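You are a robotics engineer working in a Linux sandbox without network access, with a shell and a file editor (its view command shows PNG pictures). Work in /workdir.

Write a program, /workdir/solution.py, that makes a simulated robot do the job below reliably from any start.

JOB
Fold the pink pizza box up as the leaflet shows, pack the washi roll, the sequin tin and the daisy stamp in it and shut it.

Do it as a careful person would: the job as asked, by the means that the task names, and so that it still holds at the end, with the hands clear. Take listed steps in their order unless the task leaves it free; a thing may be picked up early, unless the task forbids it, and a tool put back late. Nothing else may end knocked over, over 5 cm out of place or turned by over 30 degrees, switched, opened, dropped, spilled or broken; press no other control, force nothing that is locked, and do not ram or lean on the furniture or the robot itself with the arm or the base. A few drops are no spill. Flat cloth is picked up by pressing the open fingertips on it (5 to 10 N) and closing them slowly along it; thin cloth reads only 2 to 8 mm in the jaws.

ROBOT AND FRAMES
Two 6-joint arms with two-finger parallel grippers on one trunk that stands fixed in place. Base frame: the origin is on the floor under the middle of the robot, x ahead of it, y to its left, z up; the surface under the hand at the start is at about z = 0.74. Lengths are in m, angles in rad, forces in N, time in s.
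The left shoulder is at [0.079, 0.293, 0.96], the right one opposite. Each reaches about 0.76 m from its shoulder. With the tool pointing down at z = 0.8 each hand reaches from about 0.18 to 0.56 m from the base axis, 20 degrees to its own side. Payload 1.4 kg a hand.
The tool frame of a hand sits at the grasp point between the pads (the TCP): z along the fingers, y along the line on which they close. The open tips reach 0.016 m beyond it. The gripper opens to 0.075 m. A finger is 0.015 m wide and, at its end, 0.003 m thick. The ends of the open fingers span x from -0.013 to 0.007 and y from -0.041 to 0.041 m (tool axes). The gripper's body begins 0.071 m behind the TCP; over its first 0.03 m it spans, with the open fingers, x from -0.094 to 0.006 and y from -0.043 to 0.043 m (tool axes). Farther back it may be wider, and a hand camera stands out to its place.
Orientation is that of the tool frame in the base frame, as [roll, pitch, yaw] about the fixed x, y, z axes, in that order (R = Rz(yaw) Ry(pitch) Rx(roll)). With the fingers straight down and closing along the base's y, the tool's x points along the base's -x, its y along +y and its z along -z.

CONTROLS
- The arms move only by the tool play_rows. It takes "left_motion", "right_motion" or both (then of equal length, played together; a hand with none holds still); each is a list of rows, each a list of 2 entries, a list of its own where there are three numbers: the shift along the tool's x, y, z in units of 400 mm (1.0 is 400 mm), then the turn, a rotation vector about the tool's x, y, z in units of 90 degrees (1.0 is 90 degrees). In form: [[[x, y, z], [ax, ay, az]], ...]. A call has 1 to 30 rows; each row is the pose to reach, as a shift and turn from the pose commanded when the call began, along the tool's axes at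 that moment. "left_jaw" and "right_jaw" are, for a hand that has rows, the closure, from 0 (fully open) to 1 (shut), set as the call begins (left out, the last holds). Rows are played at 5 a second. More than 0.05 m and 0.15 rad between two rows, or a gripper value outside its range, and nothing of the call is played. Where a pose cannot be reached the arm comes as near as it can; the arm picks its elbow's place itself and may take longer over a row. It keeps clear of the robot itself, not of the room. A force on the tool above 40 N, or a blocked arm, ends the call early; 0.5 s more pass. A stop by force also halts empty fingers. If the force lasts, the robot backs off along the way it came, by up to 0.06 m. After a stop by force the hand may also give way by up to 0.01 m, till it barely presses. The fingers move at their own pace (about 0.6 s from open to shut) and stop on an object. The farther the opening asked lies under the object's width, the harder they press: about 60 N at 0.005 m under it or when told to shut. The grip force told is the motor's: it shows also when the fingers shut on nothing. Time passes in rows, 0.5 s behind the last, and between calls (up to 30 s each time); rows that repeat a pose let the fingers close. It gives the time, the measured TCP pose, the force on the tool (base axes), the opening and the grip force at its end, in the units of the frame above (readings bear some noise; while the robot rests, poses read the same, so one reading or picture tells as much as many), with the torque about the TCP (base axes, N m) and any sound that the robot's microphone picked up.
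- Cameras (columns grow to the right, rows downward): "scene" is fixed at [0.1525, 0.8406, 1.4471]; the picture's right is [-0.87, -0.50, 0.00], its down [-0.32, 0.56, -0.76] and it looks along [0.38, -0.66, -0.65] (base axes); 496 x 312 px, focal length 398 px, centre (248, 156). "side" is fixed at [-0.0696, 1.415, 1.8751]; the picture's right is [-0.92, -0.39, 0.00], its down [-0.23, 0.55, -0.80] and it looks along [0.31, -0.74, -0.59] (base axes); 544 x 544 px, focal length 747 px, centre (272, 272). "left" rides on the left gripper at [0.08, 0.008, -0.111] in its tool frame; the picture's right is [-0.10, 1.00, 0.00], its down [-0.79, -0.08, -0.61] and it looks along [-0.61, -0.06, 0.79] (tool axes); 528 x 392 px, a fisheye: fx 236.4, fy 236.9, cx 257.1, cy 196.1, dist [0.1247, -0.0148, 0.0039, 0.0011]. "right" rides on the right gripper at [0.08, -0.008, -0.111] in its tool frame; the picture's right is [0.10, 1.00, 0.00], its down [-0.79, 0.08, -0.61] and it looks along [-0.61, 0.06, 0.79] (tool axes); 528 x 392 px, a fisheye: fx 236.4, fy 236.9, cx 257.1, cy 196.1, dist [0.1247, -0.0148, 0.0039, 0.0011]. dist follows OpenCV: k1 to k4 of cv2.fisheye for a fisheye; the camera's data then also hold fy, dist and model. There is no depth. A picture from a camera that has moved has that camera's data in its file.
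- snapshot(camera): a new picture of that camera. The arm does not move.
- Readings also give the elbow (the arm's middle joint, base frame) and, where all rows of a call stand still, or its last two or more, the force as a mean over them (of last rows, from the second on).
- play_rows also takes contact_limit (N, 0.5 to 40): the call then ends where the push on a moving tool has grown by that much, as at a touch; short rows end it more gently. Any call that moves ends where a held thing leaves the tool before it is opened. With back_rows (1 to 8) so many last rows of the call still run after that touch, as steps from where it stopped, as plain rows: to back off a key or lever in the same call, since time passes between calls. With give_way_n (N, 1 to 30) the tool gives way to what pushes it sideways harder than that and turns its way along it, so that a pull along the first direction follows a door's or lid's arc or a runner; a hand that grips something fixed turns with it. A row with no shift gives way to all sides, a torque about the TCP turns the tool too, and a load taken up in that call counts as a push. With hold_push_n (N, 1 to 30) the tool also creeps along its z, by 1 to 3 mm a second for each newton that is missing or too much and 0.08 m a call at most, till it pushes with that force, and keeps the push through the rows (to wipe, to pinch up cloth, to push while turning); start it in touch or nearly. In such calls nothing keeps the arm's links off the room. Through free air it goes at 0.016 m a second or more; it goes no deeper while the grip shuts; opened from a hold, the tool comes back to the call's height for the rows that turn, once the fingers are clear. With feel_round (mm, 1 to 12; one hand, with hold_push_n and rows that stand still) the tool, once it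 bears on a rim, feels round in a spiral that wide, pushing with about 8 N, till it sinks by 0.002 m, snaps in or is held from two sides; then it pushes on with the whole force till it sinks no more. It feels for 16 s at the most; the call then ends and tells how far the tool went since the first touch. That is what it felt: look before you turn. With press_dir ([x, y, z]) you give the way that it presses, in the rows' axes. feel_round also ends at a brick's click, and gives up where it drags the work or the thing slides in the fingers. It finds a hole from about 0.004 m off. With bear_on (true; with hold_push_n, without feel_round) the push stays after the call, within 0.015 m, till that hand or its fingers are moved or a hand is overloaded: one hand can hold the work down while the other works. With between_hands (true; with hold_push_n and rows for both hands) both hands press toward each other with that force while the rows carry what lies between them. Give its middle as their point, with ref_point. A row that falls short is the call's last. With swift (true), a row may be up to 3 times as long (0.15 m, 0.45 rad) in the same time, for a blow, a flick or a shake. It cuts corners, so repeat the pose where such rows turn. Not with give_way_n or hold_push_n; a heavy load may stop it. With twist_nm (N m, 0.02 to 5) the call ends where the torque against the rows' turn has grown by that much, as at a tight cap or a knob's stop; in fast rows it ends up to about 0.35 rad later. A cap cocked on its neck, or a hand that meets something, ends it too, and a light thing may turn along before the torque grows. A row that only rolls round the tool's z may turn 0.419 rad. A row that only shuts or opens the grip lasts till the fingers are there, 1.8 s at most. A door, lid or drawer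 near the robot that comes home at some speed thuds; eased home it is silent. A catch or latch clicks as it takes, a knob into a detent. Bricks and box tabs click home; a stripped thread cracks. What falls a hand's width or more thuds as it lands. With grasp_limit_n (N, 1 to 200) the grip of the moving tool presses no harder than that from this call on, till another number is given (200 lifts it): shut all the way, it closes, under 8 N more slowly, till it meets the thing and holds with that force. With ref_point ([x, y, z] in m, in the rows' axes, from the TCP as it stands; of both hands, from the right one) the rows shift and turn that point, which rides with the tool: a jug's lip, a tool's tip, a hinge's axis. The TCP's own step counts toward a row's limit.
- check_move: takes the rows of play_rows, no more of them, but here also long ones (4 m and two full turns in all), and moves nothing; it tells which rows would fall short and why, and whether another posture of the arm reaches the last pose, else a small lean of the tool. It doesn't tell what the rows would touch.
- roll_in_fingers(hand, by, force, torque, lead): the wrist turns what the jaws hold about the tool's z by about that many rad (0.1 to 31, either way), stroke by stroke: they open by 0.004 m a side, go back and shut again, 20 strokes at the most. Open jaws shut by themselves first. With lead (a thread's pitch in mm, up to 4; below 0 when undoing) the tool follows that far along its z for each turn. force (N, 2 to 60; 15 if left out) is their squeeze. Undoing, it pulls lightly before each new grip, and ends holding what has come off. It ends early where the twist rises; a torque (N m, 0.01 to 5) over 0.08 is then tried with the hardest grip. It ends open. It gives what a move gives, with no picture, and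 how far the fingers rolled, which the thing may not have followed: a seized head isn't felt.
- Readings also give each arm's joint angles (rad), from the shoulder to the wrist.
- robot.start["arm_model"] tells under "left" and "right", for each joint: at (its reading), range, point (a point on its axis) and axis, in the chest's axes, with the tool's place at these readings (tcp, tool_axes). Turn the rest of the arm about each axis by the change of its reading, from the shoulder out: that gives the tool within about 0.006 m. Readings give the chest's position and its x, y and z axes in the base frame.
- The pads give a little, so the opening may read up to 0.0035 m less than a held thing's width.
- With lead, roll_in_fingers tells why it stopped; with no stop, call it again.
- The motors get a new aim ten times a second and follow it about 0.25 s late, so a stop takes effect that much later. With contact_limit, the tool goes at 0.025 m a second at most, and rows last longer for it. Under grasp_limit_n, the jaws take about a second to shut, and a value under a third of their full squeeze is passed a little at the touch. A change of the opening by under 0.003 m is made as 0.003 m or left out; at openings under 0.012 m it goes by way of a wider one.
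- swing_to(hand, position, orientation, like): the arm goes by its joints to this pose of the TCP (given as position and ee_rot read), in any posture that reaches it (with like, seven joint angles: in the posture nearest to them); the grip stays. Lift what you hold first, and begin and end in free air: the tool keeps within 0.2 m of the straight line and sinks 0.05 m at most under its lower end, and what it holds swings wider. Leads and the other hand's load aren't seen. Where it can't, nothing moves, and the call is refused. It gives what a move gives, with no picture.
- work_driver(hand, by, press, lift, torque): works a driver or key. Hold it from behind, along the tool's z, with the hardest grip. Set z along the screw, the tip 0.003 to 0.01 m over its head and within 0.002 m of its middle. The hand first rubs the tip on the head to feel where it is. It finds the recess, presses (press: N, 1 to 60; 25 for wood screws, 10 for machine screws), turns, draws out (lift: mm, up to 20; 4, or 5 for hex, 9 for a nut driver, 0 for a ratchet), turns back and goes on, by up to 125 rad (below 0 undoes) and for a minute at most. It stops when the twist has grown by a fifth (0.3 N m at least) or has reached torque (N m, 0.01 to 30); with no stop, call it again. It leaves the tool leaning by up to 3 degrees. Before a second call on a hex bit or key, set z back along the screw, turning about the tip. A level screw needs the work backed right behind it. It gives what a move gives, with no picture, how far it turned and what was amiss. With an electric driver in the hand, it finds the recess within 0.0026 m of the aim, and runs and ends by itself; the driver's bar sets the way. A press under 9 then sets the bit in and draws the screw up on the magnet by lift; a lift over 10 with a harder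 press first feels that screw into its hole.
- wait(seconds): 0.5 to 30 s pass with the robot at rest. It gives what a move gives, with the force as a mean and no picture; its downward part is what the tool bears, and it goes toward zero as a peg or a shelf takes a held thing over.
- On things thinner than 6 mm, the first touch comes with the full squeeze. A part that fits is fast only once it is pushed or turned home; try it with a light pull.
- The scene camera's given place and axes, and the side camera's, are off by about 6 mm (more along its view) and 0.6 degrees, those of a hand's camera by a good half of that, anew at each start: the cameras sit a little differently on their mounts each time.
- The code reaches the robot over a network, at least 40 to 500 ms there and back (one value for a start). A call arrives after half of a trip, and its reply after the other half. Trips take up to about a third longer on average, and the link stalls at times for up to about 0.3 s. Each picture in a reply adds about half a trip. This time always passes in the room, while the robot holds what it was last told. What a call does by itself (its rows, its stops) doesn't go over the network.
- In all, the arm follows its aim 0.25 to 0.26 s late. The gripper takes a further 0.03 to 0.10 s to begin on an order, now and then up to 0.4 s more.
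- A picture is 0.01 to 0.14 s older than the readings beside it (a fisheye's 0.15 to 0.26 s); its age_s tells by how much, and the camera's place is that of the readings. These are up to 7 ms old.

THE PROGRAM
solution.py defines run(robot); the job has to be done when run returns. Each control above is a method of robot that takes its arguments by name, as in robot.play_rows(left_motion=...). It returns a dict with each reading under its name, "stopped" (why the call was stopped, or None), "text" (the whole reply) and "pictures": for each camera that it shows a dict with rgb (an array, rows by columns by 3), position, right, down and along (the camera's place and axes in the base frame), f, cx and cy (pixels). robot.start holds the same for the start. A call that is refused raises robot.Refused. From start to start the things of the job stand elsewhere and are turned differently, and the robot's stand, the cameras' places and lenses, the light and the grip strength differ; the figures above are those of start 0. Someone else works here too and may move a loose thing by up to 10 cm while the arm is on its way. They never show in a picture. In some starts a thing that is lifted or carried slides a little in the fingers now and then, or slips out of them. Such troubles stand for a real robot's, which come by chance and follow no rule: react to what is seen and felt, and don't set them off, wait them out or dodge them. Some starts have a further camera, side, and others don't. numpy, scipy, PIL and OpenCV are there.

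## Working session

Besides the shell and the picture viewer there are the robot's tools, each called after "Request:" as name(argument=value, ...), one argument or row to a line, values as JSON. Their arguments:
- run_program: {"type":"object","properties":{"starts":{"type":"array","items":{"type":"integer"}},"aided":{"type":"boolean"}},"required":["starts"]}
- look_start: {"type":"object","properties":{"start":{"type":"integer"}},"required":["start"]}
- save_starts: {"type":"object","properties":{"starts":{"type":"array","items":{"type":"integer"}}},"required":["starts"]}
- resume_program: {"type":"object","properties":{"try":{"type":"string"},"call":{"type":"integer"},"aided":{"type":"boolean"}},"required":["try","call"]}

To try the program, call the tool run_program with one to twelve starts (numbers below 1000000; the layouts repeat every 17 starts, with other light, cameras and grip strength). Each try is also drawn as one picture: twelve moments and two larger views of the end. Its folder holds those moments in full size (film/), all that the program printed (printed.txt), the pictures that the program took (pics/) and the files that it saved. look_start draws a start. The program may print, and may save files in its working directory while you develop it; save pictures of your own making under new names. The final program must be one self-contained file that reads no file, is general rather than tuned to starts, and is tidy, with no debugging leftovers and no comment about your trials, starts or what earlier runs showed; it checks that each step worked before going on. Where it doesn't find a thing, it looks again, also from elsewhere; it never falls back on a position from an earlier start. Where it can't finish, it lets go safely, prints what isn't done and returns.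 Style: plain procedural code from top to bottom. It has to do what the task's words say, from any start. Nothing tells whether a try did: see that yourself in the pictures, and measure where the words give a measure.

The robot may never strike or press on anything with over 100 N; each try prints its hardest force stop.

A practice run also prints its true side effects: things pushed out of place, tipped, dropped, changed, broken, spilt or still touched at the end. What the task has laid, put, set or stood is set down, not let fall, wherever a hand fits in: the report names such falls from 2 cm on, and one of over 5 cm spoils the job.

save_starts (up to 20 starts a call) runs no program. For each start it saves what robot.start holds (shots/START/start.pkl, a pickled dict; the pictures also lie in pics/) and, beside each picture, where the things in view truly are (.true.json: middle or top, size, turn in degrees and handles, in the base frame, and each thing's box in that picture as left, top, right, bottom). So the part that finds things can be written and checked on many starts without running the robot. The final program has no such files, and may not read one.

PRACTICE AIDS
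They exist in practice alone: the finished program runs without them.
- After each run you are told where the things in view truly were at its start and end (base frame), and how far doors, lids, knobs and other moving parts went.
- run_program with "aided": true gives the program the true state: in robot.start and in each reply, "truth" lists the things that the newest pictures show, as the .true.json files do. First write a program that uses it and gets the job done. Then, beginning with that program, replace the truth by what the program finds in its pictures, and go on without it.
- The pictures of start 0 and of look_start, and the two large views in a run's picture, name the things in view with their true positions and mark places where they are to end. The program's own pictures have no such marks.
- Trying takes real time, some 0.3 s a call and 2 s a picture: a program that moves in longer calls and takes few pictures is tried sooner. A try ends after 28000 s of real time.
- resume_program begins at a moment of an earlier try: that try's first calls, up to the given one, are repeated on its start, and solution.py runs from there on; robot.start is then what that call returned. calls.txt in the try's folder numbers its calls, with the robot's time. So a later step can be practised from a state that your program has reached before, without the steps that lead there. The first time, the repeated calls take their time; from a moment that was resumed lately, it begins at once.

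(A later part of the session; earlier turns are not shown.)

View /workdir/v/a.png

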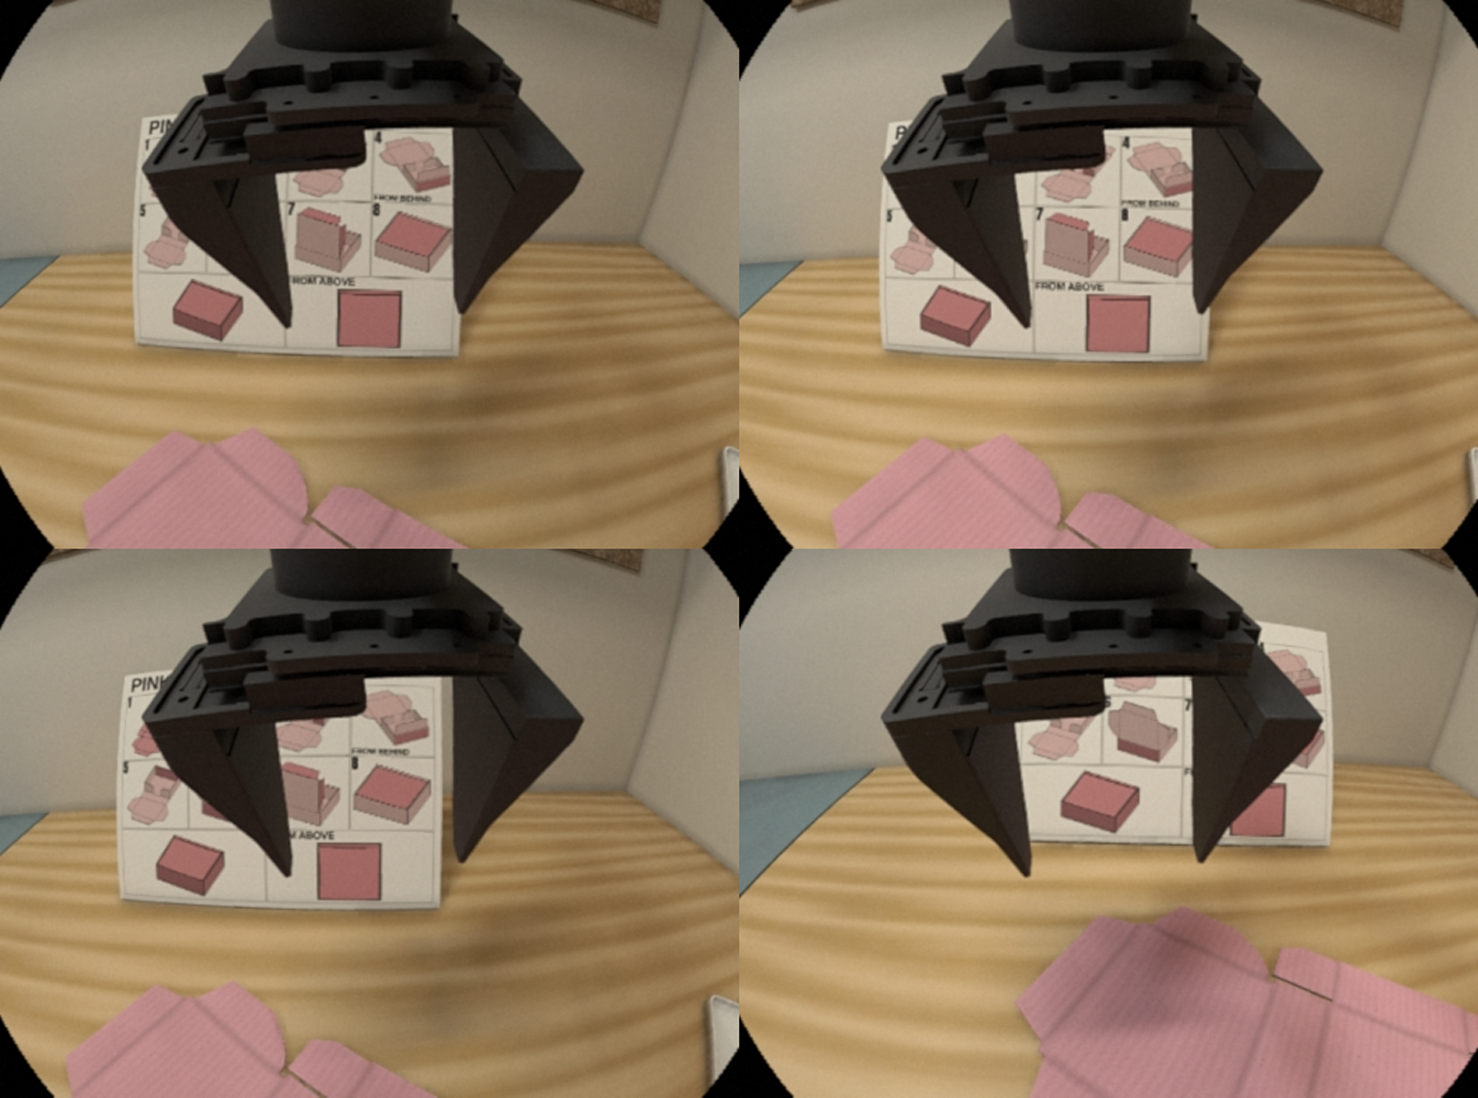

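```bash
mkdir -p /workdir/dev; cd /workdir/dev; cat > arm.py <<'E'
import numpy as np
from scipy.spatial.transform import Rotation as Rot
np.set_printoptions(precision=4,suppress=True,linewidth=200)
SIDE={'left':1,'right':-1}
DOWN=np.diag([-1.,1,-1])
LIM=np.array([[-2.58309,3.01942],[-1.53589,2.05949],[0.03491,3.05433],[-1.53589,1.53589],[0.03491,3.10669],[-2.05949,2.05949]])
def rx(a): c,s=np.cos(a),np.sin(a); return np.array([[1,0,0],[0,c,-s],[0,s,c]])
def ry(a): c,s=np.cos(a),np.sin(a); return np.array([[c,0,s],[0,1,0],[-s,0,c]])
def rz(a): c,s=np.cos(a),np.sin(a); return np.array([[c,-s,0],[s,c,0],[0,0,1]])
L1=0.264;FX,FZ=0.245,0.06;L2=np.hypot(FX,FZ);A2=np.arctan2(FZ,FX);L3=0.074;TOOL=np.array([0.044,0,0.1663])
def fk(h,q,frames=False):
    s=SIDE[h]
    R1=rz(-s*q[0]);p1=np.array([0.06,0.3*s,0.96])
    p2=p1+R1@[0.02,0,0];R2=R1@ry(q[1])
    p3=p2+R2@[0,0,L1];R3=R2@ry(q[2]-np.pi/2)
    p4=p3+R3@[FX,0,FZ];R4=R3@ry(q[3]-np.pi/2)
    p5=p4+R4@[0,0,-L3];R5=R4@rx(s*(q[4]-np.pi/2))
    R6=R5@rz(s*q[5])@DOWN
    p=p5+R6@TOOL
    if frames: return [(p1,R1),(p2,R2),(p3,R3),(p4,R4),(p5,R5),(p5,R6),(p,R6)]
    return p,R6
def ik(h,p,R):
    s=SIDE[h]
    w=p-R@TOOL-np.array([0.06,0.3*s,0.96])
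    az=np.arctan2(w[1],w[0])
    M=rz(-az)@R@DOWN
    b=np.arcsin(np.clip(-M[1,2],-1,1));a=np.arctan2(M[0,2],M[2,2]);c=np.arctan2(M[1,0],M[1,1])
    r=np.hypot(w[0],w[1])-0.02+L3*np.sin(a);z=w[2]+L3*np.cos(a)
    d=np.hypot(r,z)
    ce=(d*d-L1*L1-L2*L2)/(2*L1*L2)
    if abs(ce)>1: return None
    e=np.arccos(ce)
    q2=np.arctan2(r,z)-np.arctan2(L2*np.sin(e),L1+L2*np.cos(e))
    q3=e+A2
    q4=a-q2-q3+np.pi
    return np.array([-s*az,q2,q3,q4,np.pi/2+s*b,s*c])
def margin(h,p,R):
    q=ik(h,p,R)
    if q is None: return -1
    m=np.minimum(q-LIM[:,0],LIM[:,1]-q);m[2]=min(m[2],q[2]-A2)
    return m.min()
if __name__=='__main__':
    import pickle
    for s in range(5):
        d=pickle.load(open(f'../shots/{s}/start.pkl','rb'))
        for h in SIDE:
            q=np.delete(d[h+'_joint angles'],2)
            p,R=fk(h,q)
            R0=Rot.from_euler('xyz',d[h+'_ee_rot']).as_matrix()
            print(p-d[h+'_position'],Rot.from_matrix(R.T@R0).as_rotvec(),ik(h,np.array(d[h+'_position']),R0)-q)
    for tilt in (-30,-15,0,15,30,45,60,75):
        R=ry(-np.radians(tilt))@DOWN
        xs=[x for x in np.arange(0.1,1.0,0.01) if margin('left',np.array([0.06+x,0.3,0.76]),R)>0.05]
        print(tilt,xs[0] if xs else None,xs[-1] if xs else None)
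E
python3 arm.py
```

```text
[ 0.0003  0.0001 -0.0001] [-0.0008  0.0002  0.0006] [ 0.0011 -0.0006  0.0003  0.0007  0.0007  0.0005]
[0.0002 0.0003 0.0001] [-0.0005 -0.0004  0.0004] [-0.0006 -0.0017  0.0022 -0.0011 -0.0003 -0.0002]
[ 0.     -0.0002  0.0001] [0.0002 0.0002 0.0006] [-0.0008 -0.0003  0.0008 -0.0004 -0.0002 -0.0013]
[-0.0001  0.0001 -0.0003] [-0.0001 -0.0001  0.0014] [-0.0006 -0.0002 -0.001   0.0011  0.      0.0008]
[0.0004 0.     0.0001] [ 0.001  -0.0004  0.0016] [ 0.0009 -0.002   0.003  -0.002  -0.0004 -0.0008]
[-0.      0.0004 -0.0002] [0.0009 0.0003 0.0004] [-0.001   0.0001 -0.001   0.0013  0.0008 -0.0005]
[ 0.0002 -0.0002  0.0004] [-0.0008  0.0001 -0.0004] [ 0.0001 -0.0005  0.002  -0.0009  0.0005  0.0005]
[0.0001 0.0001 0.0004] [0.0002 0.0022 0.0004] [-0.0004  0.0015 -0.0001  0.0007 -0.0005  0.    ]
[-0.0001 -0.0003 -0.0002] [-0.0007 -0.      0.0006] [-0.0007  0.0003 -0.0012  0.001   0.0007 -0.0013]
[ 0.     -0.0003 -0.0002] [ 0.0005 -0.0006 -0.0016] [ 0.0011  0.0007 -0.0019  0.0012  0.0008 -0.0005]
-30 0.1 0.33999999999999986
-15 0.1 0.4199999999999998
0 0.1 0.48999999999999977
15 0.13 0.5499999999999998
30 0.19999999999999996 0.6099999999999998
45 0.2599999999999999 0.6699999999999997
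60 0.32999999999999985 0.7199999999999996
75 0.46999999999999986 0.7399999999999997
```

```bash
cd /workdir/dev; cat > core.py <<'E'
import numpy as np, pickle, time
from arm import *
CAM={'left':np.array([0.08,0.008,-0.111]),'right':np.array([0.08,-0.008,-0.111])}
def rv(R): return Rot.from_matrix(R).as_rotvec()
def rm(v): return Rot.from_rotvec(v).as_matrix()
class Bot:
    def __init__(s,robot):
        s.r=robot;s.last=robot.start;s.cmd={h:s.meas(h) for h in SIDE};s.log=[];s.n=0
    def meas(s,h): return np.array(s.last[h+'_position']),Rot.from_euler('xyz',s.last[h+'_ee_rot']).as_matrix()
    def rows(s,h,poses):
        p0,R0=s.cmd[h]
        return [[list(R0.T@(p-p0)/0.4),list(rv(R0.T@R)/(np.pi/2))] for p,R in poses]
    def line(s,a,b,step=0.03,turn=0.12,n=None):
        d=b[0]-a[0];w=rv(a[1].T@b[1])
        if n is None: n=int(max(np.linalg.norm(d)/step,np.linalg.norm(w)/turn))+1
        return [(a[0]+d*k/n,a[1]@rm(w*k/n)) for k in range(1,n+1)]
    def play(s,paths,jaw=None,**kw):
        n=max(len(p) for p in paths.values())
        paths={h:p+[p[-1]]*(n-len(p)) for h,p in paths.items()}
        for i in range(0,n,30):
            a={h+'_motion':s.rows(h,p[i:i+30]) for h,p in paths.items()}
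            for h,j in (jaw or {}).items(): a[h+'_jaw']=j
            r=s.r.play_rows(**a,**kw);s.last=r
            for h,p in paths.items(): s.cmd[h]=p[i:i+30][-1]
            s.n+=1
            s.log.append(dict(kind='play',cmd=dict(s.cmd),r=r))
            odd=[k+': '+str(r[k]) for k in r if k not in KNOWN and 'allow a turn' not in k]
            if r['stopped'] or odd: print('  !',r['stopped'],odd)
            if r['stopped']: break
        return r
    def go(s,h,p,R,jaw=None,step=0.03,turn=0.12,hold=1,**kw):
        path=s.line(s.cmd[h],(np.array(p,float),R),step,turn)
        m=min(margin(h,*x) for x in path)
        if m<0.02: print('  margin',h,m)
        return s.play({h:path+[path[-1]]*hold},None if jaw is None else {h:jaw},**kw)
    def swing(s,h,p,R):
        r=s.r.swing_to(hand=h,position=list(map(float,p)),orientation=list(Rot.from_matrix(R).as_euler('xyz')),like=list(np.insert(ik(h,np.array(p),R),2,0)))
        s.last=r;s.cmd[h]=(np.array(p,float),R);s.n+=1
        s.log.append(dict(kind='swing',cmd=dict(s.cmd),r=r))
        return r
    def snap(s,c):
        r=s.r.snapshot(camera=c);s.n+=1
        s.log.append(dict(kind='snap',cam=c,cmd=dict(s.cmd),r=r,last=s.last))
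        s.truth=r.get('truth')
        return r['pictures'][c]
    def show(s,h,tag=''):
        p,R=s.meas(h);pc,Rc=s.cmd[h]
        print(tag,h,'t',s.last['time'],'p',p,'dp mm',np.round((p-pc)*1e3,1),'dR deg',np.round(np.degrees(rv(R@Rc.T)),1),'F',s.last[h+'_wrist_force'],'gap',s.last[h+'_finger_gap'])
    def save(s): pickle.dump(s.log,open('log.pkl','wb'))
KNOWN={'stopped','text','time','chest position','chest axes','truth','pictures'}|{h+'_'+k for h in SIDE for k in('position','ee_rot','wrist_force','mean force','wrist_torque','finger_gap','gripper_force','joint angles','elbow')}
E
cd ..; cat > solution.py <<'E'
import sys; sys.path.insert(0,'/workdir/dev')
from core import *
def run(robot):
    b=Bot(robot)
    L=[t for t in robot.start['truth'] if t['name']=='leaflet']
    print(L)
    R=ry(-np.radians(58))@DOWN
    for p in ([0.66,0.40,0.98],[0.69,0.3,0.98],[0.66,0.2,0.98],[0.64,0.2,0.92],[0.64,0.38,0.92]):
        b.go('left',p,R);b.show('left')
        b.snap('left')
    print(b.truth)
    b.save()
E
python3 - <<'E'
import json,glob
for s in range(17):
    for f in glob.glob(f'/workdir/shots/{s}/pics/*.true.json'):
        for t in json.load(open(f))['things']:
            if t['name']=='leaflet': print(s,t)
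E
```

```text
(no output)
```

Request:
run_program(
  starts=[0],
  aided=true,
)

```text
start 0: the program ran to its end; ended at 12 s after 10 calls; force stops 0; side effects: none; picture: runs/003_start0/film.png
truly, at the start (base frame, m): pink pizza box middle [0.422, 0.224, 0.741], turned -38.0 degrees; washi roll middle [0.449, -0.203, 0.752], turned 47.0 degrees; pink pizza box inside top [0.423, 0.225, 0.743], turned -38.0 degrees; sequin tin middle [0.412, -0.137, 0.752], turned 59.0 degrees; daisy stamp middle [0.346, -0.103, 0.753], turned 39.0 degrees; pink pizza box front wall middle [0.364, 0.151, 0.741], turned to -0.0 degrees (shut 90.0, open 0.0); pink pizza box wall top middle [0.347, 0.129, 0.741], turned to -0.0 degrees (shut 90.0, open 0.0); pink pizza box inner wall middle [0.331, 0.108, 0.741], turned to 0.0 degrees (shut 90.0, open 0.0); pink pizza box left front ear middle [0.284, 0.211, 0.741], turned to -0.0 degrees (shut 90.0, open 0.0); pink pizza box left side middle [0.343, 0.286, 0.741], turned to -0.0 degrees (shut 90.0, open 0.0); pink pizza box right front ear middle [0.442, 0.087, 0.741], turned to -0.0 degrees (shut 90.0, open 0.0); pink pizza box right side middle [0.501, 0.162, 0.741], turned to -0.0 degrees (shut 90.0, open 0.0); goods tray middle [0.404, -0.146, 0.746], turned 47.0 degrees; pink pizza box back wall middle [0.479, 0.298, 0.741], turned to -0.0 degrees (shut 90.0, open 0.0); pink pizza box left back ear middle [0.4, 0.359, 0.741], turned to 0.0 degrees (shut 90.0, open 0.0); pink pizza box right back ear middle [0.558, 0.235, 0.741], turned to 0.0 degrees (shut 90.0, open 0.0)
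truly, at the end (base frame, m): pink pizza box middle [0.422, 0.224, 0.741], turned -38.0 degrees; washi roll middle [0.449, -0.203, 0.752], turned 47.0 degrees; pink pizza box inside top [0.423, 0.225, 0.743], turned -38.0 degrees; sequin tin middle [0.412, -0.137, 0.752], turned 59.0 degrees; daisy stamp middle [0.346, -0.103, 0.753], turned 39.0 degrees; pink pizza box lid flap middle [0.585, 0.432, 0.741], turned to 0.0 degrees (shut 90.0, open 0.0); pink pizza box right lid wing middle [0.606, 0.314, 0.741], turned to 0.0 degrees (shut 90.0, open 0.0); pink pizza box lid middle [0.534, 0.367, 0.741], turned to 0.0 degrees (shut 90.0, open 0.0); pink pizza box right back ear middle [0.558, 0.235, 0.741], turned to 0.0 degrees (shut 90.0, open 0.0); leaflet middle [0.843, 0.301, 0.873], turned -95.0 degrees; pink pizza box left lid wing middle [0.465, 0.425, 0.741], turned to 0.0 degrees (shut 90.0, open 0.0); pink pizza box back wall middle [0.479, 0.298, 0.741], turned to -0.0 degrees (shut 90.0, open 0.0); goods tray middle [0.404, -0.146, 0.746], turned 47.0 degrees; pink pizza box left back ear middle [0.4, 0.359, 0.741], turned to 0.0 degrees (shut 90.0, open 0.0); pink pizza box right side middle [0.501, 0.162, 0.741], turned to -0.0 degrees (shut 90.0, open 0.0); pink pizza box left side middle [0.343, 0.286, 0.741], turned to -0.0 degrees (shut 90.0, open 0.0)
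truly, parts that move: pink pizza box front wall turns from 90 (shut) to 0 (open) degrees: -0 at the start, -0 to -0 on the way, -0 at the end; pink pizza box wall top turns from 90 (shut) to 0 (open) degrees: -0 at the start, -0 to -0 on the way, -0 at the end; pink pizza box inner wall turns from 90 (shut) to 0 (open) degrees: 0 at the start, 0 to 0 on the way, 0 at the end; pink pizza box left front ear turns from 90 (shut) to 0 (open) degrees: -0 at the start, -0 to -0 on the way, -0 at the end; pink pizza box left side turns from 90 (shut) to 0 (open) degrees: -0 at the start, -0 to -0 on the way, -0 at the end; pink pizza box right front ear turns from 90 (shut) to 0 (open) degrees: -0 at the start, -0 to -0 on the way, -0 at the end; pink pizza box right side turns from 90 (shut) to 0 (open) degrees: -0 at the start, -0 to -0 on the way, -0 at the end; pink pizza box back wall turns from 90 (shut) to 0 (open) degrees: -0 at the start, -0 to -0 on the way, -0 at the end
0.423, 0.225, 0.743], 'size': [0.126, 0.101], 'yaw': -38.0}, {'name': 'sequin tin', 'centre': [0.412, -0.137, 0.752], 'size': [0.046, 0.046, 0.017], 'yaw': 59.0, 'tilt': 0, 'foot_top_z': [0.744, 0.761]}, {'name': 'daisy stamp', 'centre': [0.346, -0.103, 0.753], 'size': [0.048, 0.032, 0.018], 'yaw': 39.0, 'tilt': 0, 'foot_top_z': [0.744, 0.762]}, {'name': 'pink pizza box lid flap', 'centre': [0.585, 0.432, 0.741], 'handles': [[0.593, 0.442, 0.741]], 'moves': 'turns', 'axis': [0.79, -0.62, 0.0], 'pivot': [0.573, 0.417, 0.741], 'now': 0.0, 'shut_open': [90.0, 0.0]}, {'name': 'pink pizza box right lid wing', 'centre': [0.606, 0.314, 0.741], 'handles': [[0.624, 0.314, 0.741]], 'moves': 'turns', 'axis': [-0.62, -0.79, 0.0], 'pivot': [0.59, 0.322, 0.741], 'now': 0.0, 'shut_open': [90.0, 0.0]}, {'name': 'pink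 pizza box lid', 'centre': [0.534, 0.367, 0.741], 'moves': 'turns', 'axis': [0.79, -0.62, 0.0], 'pivot': [0.494, 0.316, 0.741], 'now': 0.0, 'shut_open': [90.0, 0.0]}, {'name': 'pink pizza box right back ear', 'centre': [0.558, 0.235, 0.741], 'handles': [[0.567, 0.254, 0.741]], 'moves': 'turns', 'axis': [0.79, -0.62, 0.0], 'pivot': [0.542, 0.213, 0.741], 'now': 0.0, 'shut_open': [90.0, 0.0]}, {'name': 'leaflet', 'centre': [0.843, 0.301, 0.873], 'size': [0.42, 0.193, 0.265], 'yaw': -95.0, 'tilt': 0, 'foot_top_z': [0.74, 1.005]}, {'name': 'pink pizza box left lid wing', 'centre': [0.465, 0.425, 0.741], 'handles': [[0.461, 0.442, 0.741]], 'moves': 'turns', 'axis': [0.62, 0.79, 0.0], 'pivot': [0.477, 0.411, 0.741], 'now': 0.0, 'shut_open': [90.0, 0.0]}, {'name': 'pink pizza box back wall', 'centre': [0.479, 0.298, 0.741], 'moves': 'turns', 'axis': [0.79, -0.62, 0.0], 'pivot': [0.465, 0.279, 0.741], 'now': -0.0, 'shut_open': [90.0, 0.0]}, {'name': 'goods tray', 'centre': [0.404, -0.146, 0.746], 'size': [0.14, 0.23, 0.012], 'yaw': 47.0, 'tilt': 0, 'foot_top_z': [0.74, 0.752]}, {'name': 'pink pizza box left back ear', 'centre': [0.4, 0.359, 0.741], 'handles': [[0.42, 0.369, 0.741]], 'moves': 'turns', 'axis': [0.79, -0.62, 0.0], 'pivot': [0.383, 0.338, 0.741], 'now': 0.0, 'shut_open': [90.0, 0.0]}, {'name': 'pink pizza box right side', 'centre': [0.501, 0.162, 0.741], 'moves': 'turns', 'axis': [-0.62, -0.79, 0.0], 'pivot': [0.482, 0.177, 0.741], 'now': -0.0, 'shut_open': [90.0, 0.0]}, {'name': 'pink pizza box left side', 'centre': [0.343, 0.286, 0.741], 'moves': 'turns', 'axis': [0.62, 0.79, 0.0], 'pivot': [0.362, 0.271, 0.741], 'now': -0.0, 'shut_open': [90.0, 0.0]}]
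```

```bash
cd /workdir; grep '^left' runs/003_start0/printed.txt; cat > dev/cam.py <<'E'
import numpy as np,cv2
def project(c,P):
    P=np.asarray(P,float)-c['position']
    x=P@c['right'];y=P@c['down'];z=P@c['along']
    if c.get('model')=='fisheye':
        r=np.hypot(x,y)+1e-12;t=np.arctan2(r,z);k=c['dist'];t2=t*t
        d=t*(1+t2*(k[0]+t2*(k[1]+t2*(k[2]+t2*k[3]))))/r
        return np.stack([c['cx']+c['f']*x*d,c['cy']+c['fy']*y*d],-1)
    return np.stack([c['cx']+c['f']*x/z,c['cy']+c['f']*y/z],-1)
def rays(c,uv):
    uv=np.asarray(uv,float)
    x=(uv[...,0]-c['cx'])/c['f'];y=(uv[...,1]-c['cy'])/c.get('fy',c['f'])
    if c.get('model')=='fisheye':
        d=np.hypot(x,y)+1e-12;k=c['dist'];g=np.linspace(0,1.6,400);g2=g*g
        t=np.interp(d,g*(1+g2*(k[0]+g2*(k[1]+g2*(k[2]+g2*k[3])))),g)
        x,y,z=x/d*np.sin(t),y/d*np.sin(t),np.cos(t)
    else: z=np.ones_like(x)
    v=x[...,None]*c['right']+y[...,None]*c['down']+z[...,None]*c['along']
    return v/np.linalg.norm(v,axis=-1,keepdims=True)
def rectify(c,o,ex,ey,xr,yr,res):
    xs=np.arange(xr[0],xr[1],res);ys=np.arange(yr[1],yr[0],-res)
    P=np.array(o)+xs[None,:,None]*np.array(ex)+ys[:,None,None]*np.array(ey)
    uv=project(c,P).astype(np.float32)
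    return cv2.remap(c['rgb'],uv[...,0],uv[...,1],cv2.INTER_CUBIC)
def save(n,im): cv2.imwrite('/workdir/v/'+n+'.png',im[...,::-1])
E
cd dev; python3 - <<'E'
import pickle
from cam import *
L=[l['r']['pictures']['left'] for l in pickle.load(open('../runs/003_start0/log.pkl','rb')) if l['kind']=='snap']
y=np.radians(-95);ex=np.array([np.cos(y),np.sin(y),0]);n=np.array([-np.sin(y),np.cos(y),0]);ey=n*0.193+[0,0,0.265];ey/=np.linalg.norm(ey)
ims=[rectify(c,[0.843,0.301,0.873],ex,ey,(-0.24,0.24),(-0.17,0.17),0.00064) for c in L]
save('a',np.vstack([np.hstack([ims[0],ims[2]]),np.hstack([ims[4],ims[3]])]))
E
```

```text
(no output)
```

View /workdir/v/a.png

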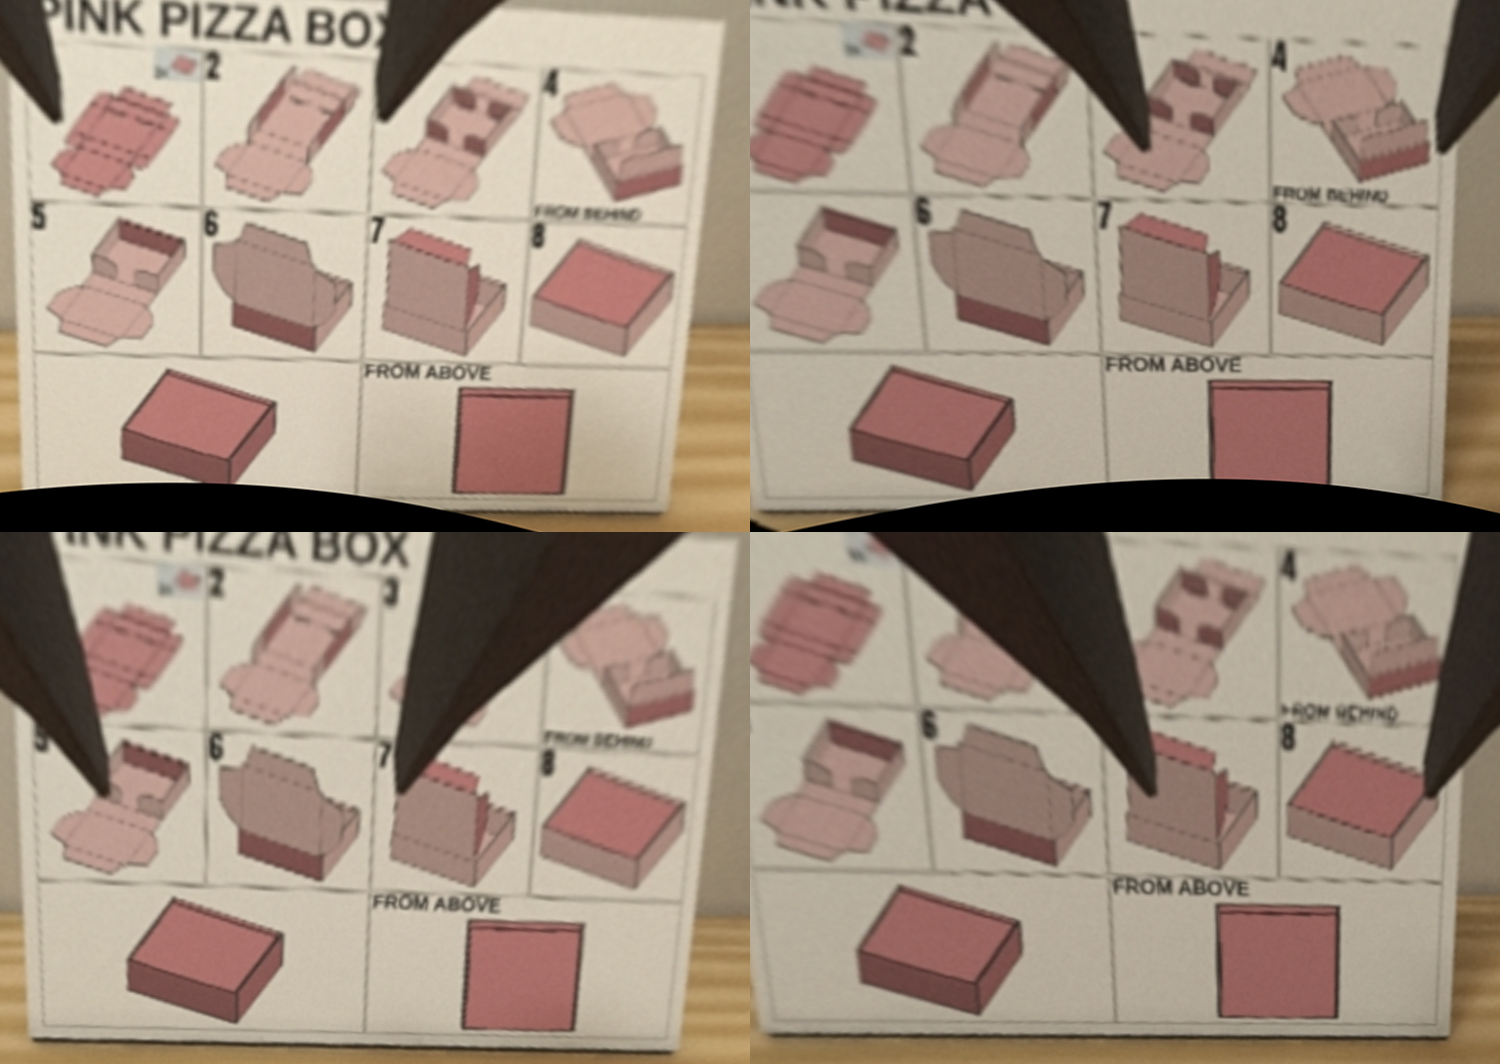

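```bash
cd /workdir/dev; cat > outline.py <<'E'
import pickle,json,glob
from cam import *
res=0.0005;xr=(-0.15,0.15);yr=(-0.2,0.31)
ims=[]
for s in range(17):
    d=pickle.load(open(f'../shots/{s}/start.pkl','rb'))
    b=[t for t in json.load(open(f'../shots/{s}/pics/000_scene.true.json'))['things'] if t['name']=='pink pizza box'][0]
    y=np.radians(b['yaw']);o=np.array(b['centre']);o[2]=0.7425
    for c in('scene','side'):
        ims.append((s,c,rectify(d['pictures'][c],o,[np.cos(y),np.sin(y),0],[-np.sin(y),np.cos(y),0],xr,yr,res)))
def pink(im):
    f=im.astype(np.float32)+1
    return np.clip((f[...,2]/f[...,1]-0.65)/0.35,0,1)*(f[...,0]>80)
ref=[i for i in ims if i[:2]==(7,'side')][0][2]
for it in range(2):
    acc=[];Hs=[]
    for s,c,im in ims:
        H=np.eye(3,dtype=np.float32)
        try:
            for g in(31,7):
                cc,H=cv2.findTransformECC(pink(ref).astype(np.float32),pink(im).astype(np.float32),H,cv2.MOTION_HOMOGRAPHY,(3,40,1e-5),None,g)
        except Exception as e: continue
        if cc>0.96:
            acc.append(cv2.warpPerspective(im,H,im.shape[1::-1],flags=cv2.WARP_INVERSE_MAP+cv2.INTER_CUBIC));Hs.append(H)
    print(len(acc))
    ref=np.median(acc,0).astype(np.uint8)
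    Hm=np.mean(Hs,0)
    ref=cv2.warpPerspective(ref,Hm,ref.shape[1::-1],flags=cv2.INTER_CUBIC)
np.save('blank.npy',ref)
im=cv2.resize(np.ascontiguousarray(np.rot90(ref,-1)),None,fx=1.5,fy=1.5,interpolation=cv2.INTER_CUBIC)
for y in range(-180,301,20):
    u=int((y/1e3+0.2)/res*1.5);cv2.line(im,(u,0),(u,12),(0,0,0));cv2.putText(im,str(y),(u-15,26),0,0.4,(0,0,0))
for x in range(-140,141,20):
    v=int((x/1e3+0.15)/res*1.5);cv2.line(im,(0,v),(12,v),(0,0,0));cv2.putText(im,str(x),(14,v+4),0,0.4,(0,0,0))
save('a',im)
E
python3 outline.py
```

```text
22
26
```

View /workdir/v/a.png

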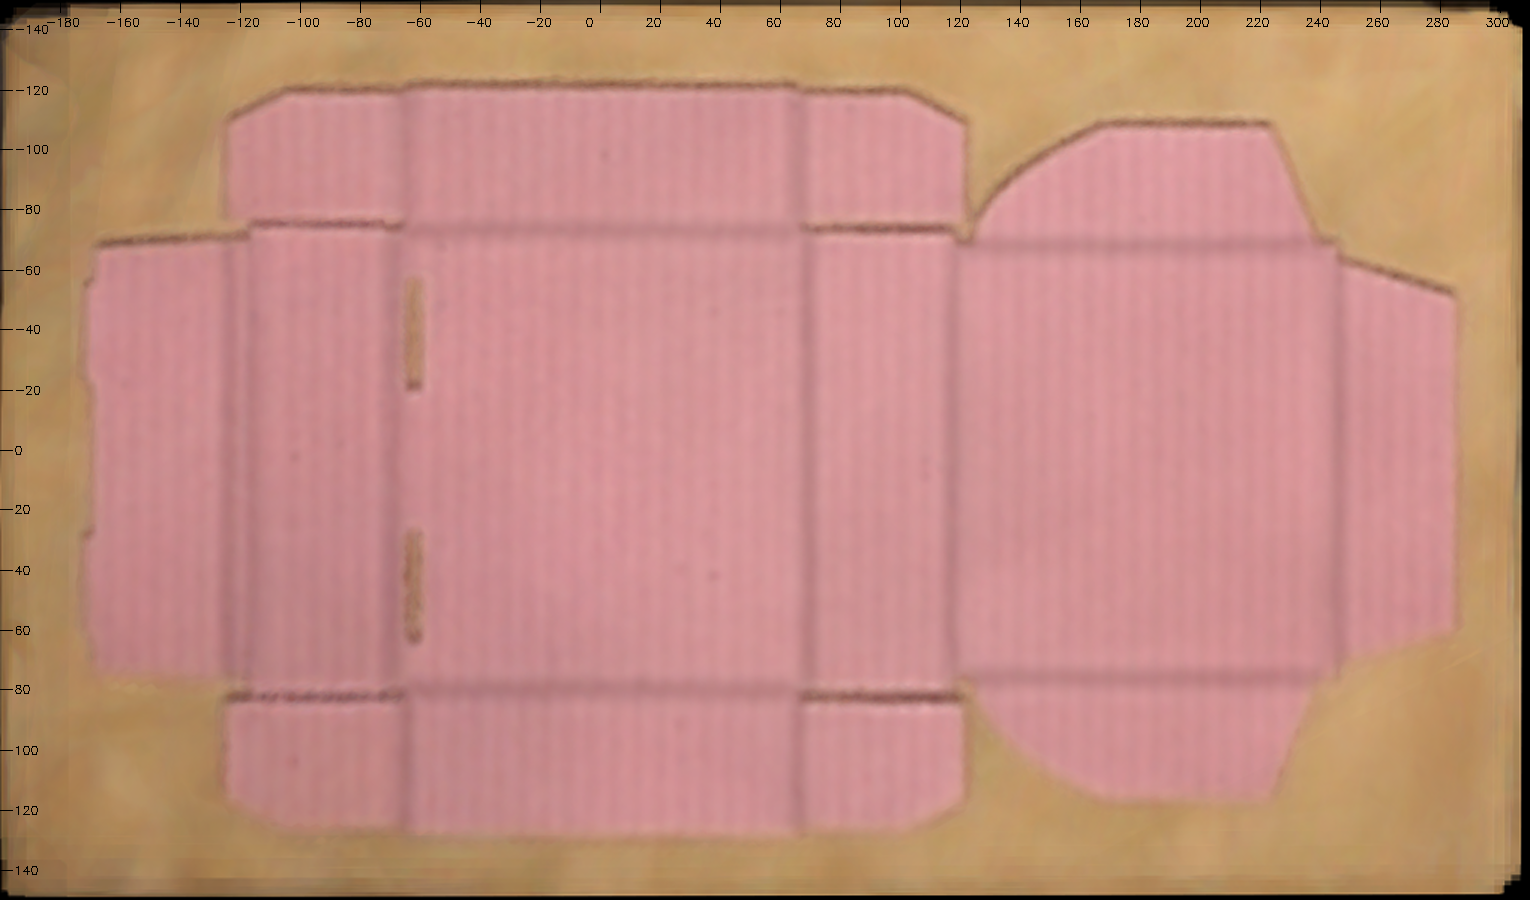

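```bash
cd /workdir; cat > solution.py <<'E'
import sys; sys.path.insert(0,'/workdir/dev')
from core import *
def tool(h,p,tilt,yaw,lean=0):
    az=np.arctan2(p[1]-0.3*SIDE[h],p[0]-0.06)
    return rz(az)@ry(-np.radians(tilt))@rx(np.radians(lean))@rz(np.radians(yaw))@DOWN
def run(robot):
    b=Bot(robot)
    B=[t for t in robot.start['truth'] if t['name']=='pink pizza box'][0]
    o=np.array(B['centre'])
    rng=np.random.default_rng(1)
    park={'left':np.array([0.25,0.45,0.95]),'right':np.array([0.25,-0.4,0.95])}
    for h in('left','right'):
        g='left' if h=='right' else 'right'
        b.go(g,park[g],tool(g,park[g],0,0),step=0.045,turn=0.14)
        k=0
        while k<12:
            p=o+[rng.uniform(-0.08,0.06),rng.uniform(-0.08,0.08),rng.uniform(0.04,0.14)]
            R=tool(h,p,rng.uniform(-5,45),rng.uniform(-90,90),rng.uniform(-20,20))
            if min(margin(h,*x) for x in b.line(b.cmd[h],(p,R)))<0.1: continue
            b.go(h,p,R,step=0.045,turn=0.14,hold=2,jaw=float(k%4==3));k+=1
            b.snap(h)
    b.save()
E
```

```text
(no output)
```

Request:
run_program(
  starts=[8,16],
  aided=true,
)

```text
start 8: the program ran to its end; ended at 93 s after 50 calls; force stops 0; side effects: none; picture: runs/004_start8/film.png
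truly, at the start (base frame, m): pink pizza box middle [0.38, 0.124, 0.741], turned -89.0 degrees; washi roll middle [0.336, -0.255, 0.752], turned -18.0 degrees; pink pizza box inside top [0.382, 0.124, 0.743], turned -89.0 degrees; sequin tin middle [0.381, -0.194, 0.752], turned -6.0 degrees; daisy stamp middle [0.384, -0.119, 0.753], turned -26.0 degrees; goods tray middle [0.37, -0.19, 0.746], turned -18.0 degrees; pink pizza box right front ear middle [0.288, 0.021, 0.741], turned to -0.0 degrees (shut 90.0, open 0.0); pink pizza box wall top middle [0.26, 0.121, 0.741], turned to -0.0 degrees (shut 90.0, open 0.0); pink pizza box front wall middle [0.287, 0.122, 0.741], turned to -0.0 degrees (shut 90.0, open 0.0); pink pizza box inner wall middle [0.233, 0.121, 0.741], turned to 0.0 degrees (shut 90.0, open 0.0); pink pizza box right side middle [0.383, 0.023, 0.741], turned to -0.0 degrees (shut 90.0, open 0.0); pink pizza box left front ear middle [0.283, 0.222, 0.741], turned to -0.0 degrees (shut 90.0, open 0.0); pink pizza box left side middle [0.378, 0.224, 0.741], turned to -0.0 degrees (shut 90.0, open 0.0); pink pizza box right back ear middle [0.475, 0.025, 0.741], turned to 0.0 degrees (shut 90.0, open 0.0); pink pizza box back wall middle [0.474, 0.126, 0.741], turned to -0.0 degrees (shut 90.0, open 0.0); pink pizza box left back ear middle [0.471, 0.226, 0.741], turned to 0.0 degrees (shut 90.0, open 0.0)
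truly, at the end (base frame, m): pink pizza box middle [0.379, 0.129, 0.742], turned -89.0 degrees; washi roll middle [0.336, -0.255, 0.752], turned -18.0 degrees; pink pizza box inside top [0.38, 0.129, 0.743], turned -89.0 degrees; sequin tin middle [0.381, -0.194, 0.752], turned -6.0 degrees; daisy stamp middle [0.384, -0.119, 0.753], turned -26.0 degrees; pink pizza box front wall middle [0.285, 0.128, 0.741], turned to 0.0 degrees (shut 90.0, open 0.0); pink pizza box left side middle [0.378, 0.23, 0.742], turned to 0.0 degrees (shut 90.0, open 0.0); pink pizza box wall top middle [0.258, 0.128, 0.741], turned to -0.0 degrees (shut 90.0, open 0.0); pink pizza box back wall middle [0.472, 0.13, 0.741], turned to -0.0 degrees (shut 90.0, open 0.0); pink pizza box left front ear middle [0.283, 0.229, 0.741], turned to 0.0 degrees (shut 90.0, open 0.0); pink pizza box right side middle [0.38, 0.028, 0.742], turned to 0.0 degrees (shut 90.0, open 0.0); pink pizza box inner wall middle [0.231, 0.128, 0.741], turned to -0.0 degrees (shut 90.0, open 0.0); pink pizza box left back ear middle [0.47, 0.23, 0.742], turned to 0.0 degrees (shut 90.0, open 0.0); pink pizza box right front ear middle [0.285, 0.028, 0.742], turned to -0.0 degrees (shut 90.0, open 0.0); pink pizza box right back ear middle [0.472, 0.029, 0.742], turned to 0.0 degrees (shut 90.0, open 0.0); pink pizza box lid middle [0.56, 0.131, 0.742], turned to 0.0 degrees (shut 90.0, open 0.0)
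truly, parts that move: pink pizza box right front ear turns from 90 (shut) to 0 (open) degrees: -0 at the start, -0 to -0 on the way, -0 at the end; pink pizza box wall top turns from 90 (shut) to 0 (open) degrees: -0 at the start, -0 to -0 on the way, -0 at the end; pink pizza box front wall turns from 90 (shut) to 0 (open) degrees: -0 at the start, -0 to -0 on the way, 0 at the end; pink pizza box inner wall turns from 90 (shut) to 0 (open) degrees: 0 at the start, 0 to 0 on the way, -0 at the end; pink pizza box right side turns from 90 (shut) to 0 (open) degrees: -0 at the start, -0 to -0 on the way, 0 at the end; pink pizza box left front ear turns from 90 (shut) to 0 (open) degrees: -0 at the start, -0 to -0 on the way, 0 at the end; pink pizza box left side turns from 90 (shut) to 0 (open) degrees: -0 at the start, -0 to -0 on the way, 0 at the end; pink pizza box right back ear turns from 90 (shut) to 0 (open) degrees: 0 at the start, 0 to 0 on the way, 0 at the end

start 16: the program ran to its end; ended at 92 s after 50 calls; force stops 0; side effects: none; picture: runs/004_start16/film.png
truly, at the start (base frame, m): pink pizza box middle [0.401, 0.193, 0.741], turned -96.0 degrees; washi roll middle [0.477, -0.075, 0.752], turned -171.0 degrees; pink pizza box inside top [0.403, 0.193, 0.743], turned -96.0 degrees; sequin tin middle [0.465, -0.15, 0.752], turned -159.0 degrees; daisy stamp middle [0.497, -0.217, 0.753], turned -179.0 degrees; pink pizza box front wall middle [0.308, 0.203, 0.741], turned to -0.0 degrees (shut 90.0, open 0.0); pink pizza box wall top middle [0.281, 0.205, 0.741], turned to -0.0 degrees (shut 90.0, open 0.0); pink pizza box right front ear middle [0.296, 0.103, 0.741], turned to -0.0 degrees (shut 90.0, open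 0.0); pink pizza box inner wall middle [0.254, 0.208, 0.741], turned to 0.0 degrees (shut 90.0, open 0.0); pink pizza box right side middle [0.391, 0.093, 0.741], turned to -0.0 degrees (shut 90.0, open 0.0); pink pizza box left front ear middle [0.317, 0.303, 0.741], turned to -0.0 degrees (shut 90.0, open 0.0); pink pizza box left side middle [0.411, 0.293, 0.741], turned to -0.0 degrees (shut 90.0, open 0.0); goods tray middle [0.477, -0.148, 0.746], turned -171.0 degrees; pink pizza box back wall middle [0.494, 0.184, 0.741], turned to -0.0 degrees (shut 90.0, open 0.0); pink pizza box right back ear middle [0.483, 0.084, 0.741], turned to 0.0 degrees (shut 90.0, open 0.0); pink pizza box left back ear middle [0.504, 0.284, 0.741], turned to 0.0 degrees (shut 90.0, open 0.0)
truly, at the end (base frame, m): pink pizza box middle [0.401, 0.197, 0.741], turned -96.0 degrees; washi roll middle [0.477, -0.075, 0.752], turned -171.0 degrees; pink pizza box inside top [0.402, 0.197, 0.743], turned -96.0 degrees; sequin tin middle [0.465, -0.15, 0.752], turned -159.0 degrees; daisy stamp middle [0.497, -0.217, 0.753], turned -179.0 degrees; pink pizza box right side middle [0.389, 0.097, 0.742], turned to 0.0 degrees (shut 90.0, open 0.0); pink pizza box right front ear middle [0.295, 0.108, 0.742], turned to 0.0 degrees (shut 90.0, open 0.0); pink pizza box front wall middle [0.308, 0.207, 0.742], turned to 0.0 degrees (shut 90.0, open 0.0); pink pizza box wall top middle [0.281, 0.211, 0.742], turned to -0.0 degrees (shut 90.0, open 0.0); pink pizza box right back ear middle [0.481, 0.087, 0.742], turned to 0.0 degrees (shut 90.0, open 0.0); pink pizza box inner wall middle [0.254, 0.214, 0.742], turned to -0.0 degrees (shut 90.0, open 0.0); pink pizza box back wall middle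 [0.493, 0.186, 0.741], turned to 0.0 degrees (shut 90.0, open 0.0); pink pizza box left side middle [0.412, 0.297, 0.742], turned to 0.0 degrees (shut 90.0, open 0.0); pink pizza box left front ear middle [0.318, 0.308, 0.742], turned to 0.0 degrees (shut 90.0, open 0.0); pink pizza box right lid wing middle [0.573, 0.087, 0.742], turned to 0.0 degrees (shut 90.0, open 0.0); pink pizza box left back ear middle [0.504, 0.286, 0.742], turned to 0.0 degrees (shut 90.0, open 0.0)
truly, parts that move: pink pizza box front wall turns from 90 (shut) to 0 (open) degrees: -0 at the start, -0 to -0 on the way, 0 at the end; pink pizza box wall top turns from 90 (shut) to 0 (open) degrees: -0 at the start, -0 to -0 on the way, -0 at the end; pink pizza box right front ear turns from 90 (shut) to 0 (open) degrees: -0 at the start, -0 to -0 on the way, 0 at the end; pink pizza box inner wall turns from 90 (shut) to 0 (open) degrees: 0 at the start, 0 to 0 on the way, -0 at the end; pink pizza box right side turns from 90 (shut) to 0 (open) degrees: -0 at the start, -0 to -0 on the way, 0 at the end; pink pizza box left front ear turns from 90 (shut) to 0 (open) degrees: -0 at the start, -0 to -0 on the way, 0 at the end; pink pizza box left side turns from 90 (shut) to 0 (open) degrees: -0 at the start, -0 to -0 on the way, 0 at the end; pink pizza box back wall turns from 90 (shut) to 0 (open) degrees: -0 at the start, -0 to -0 on the way, 0 at the end
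```

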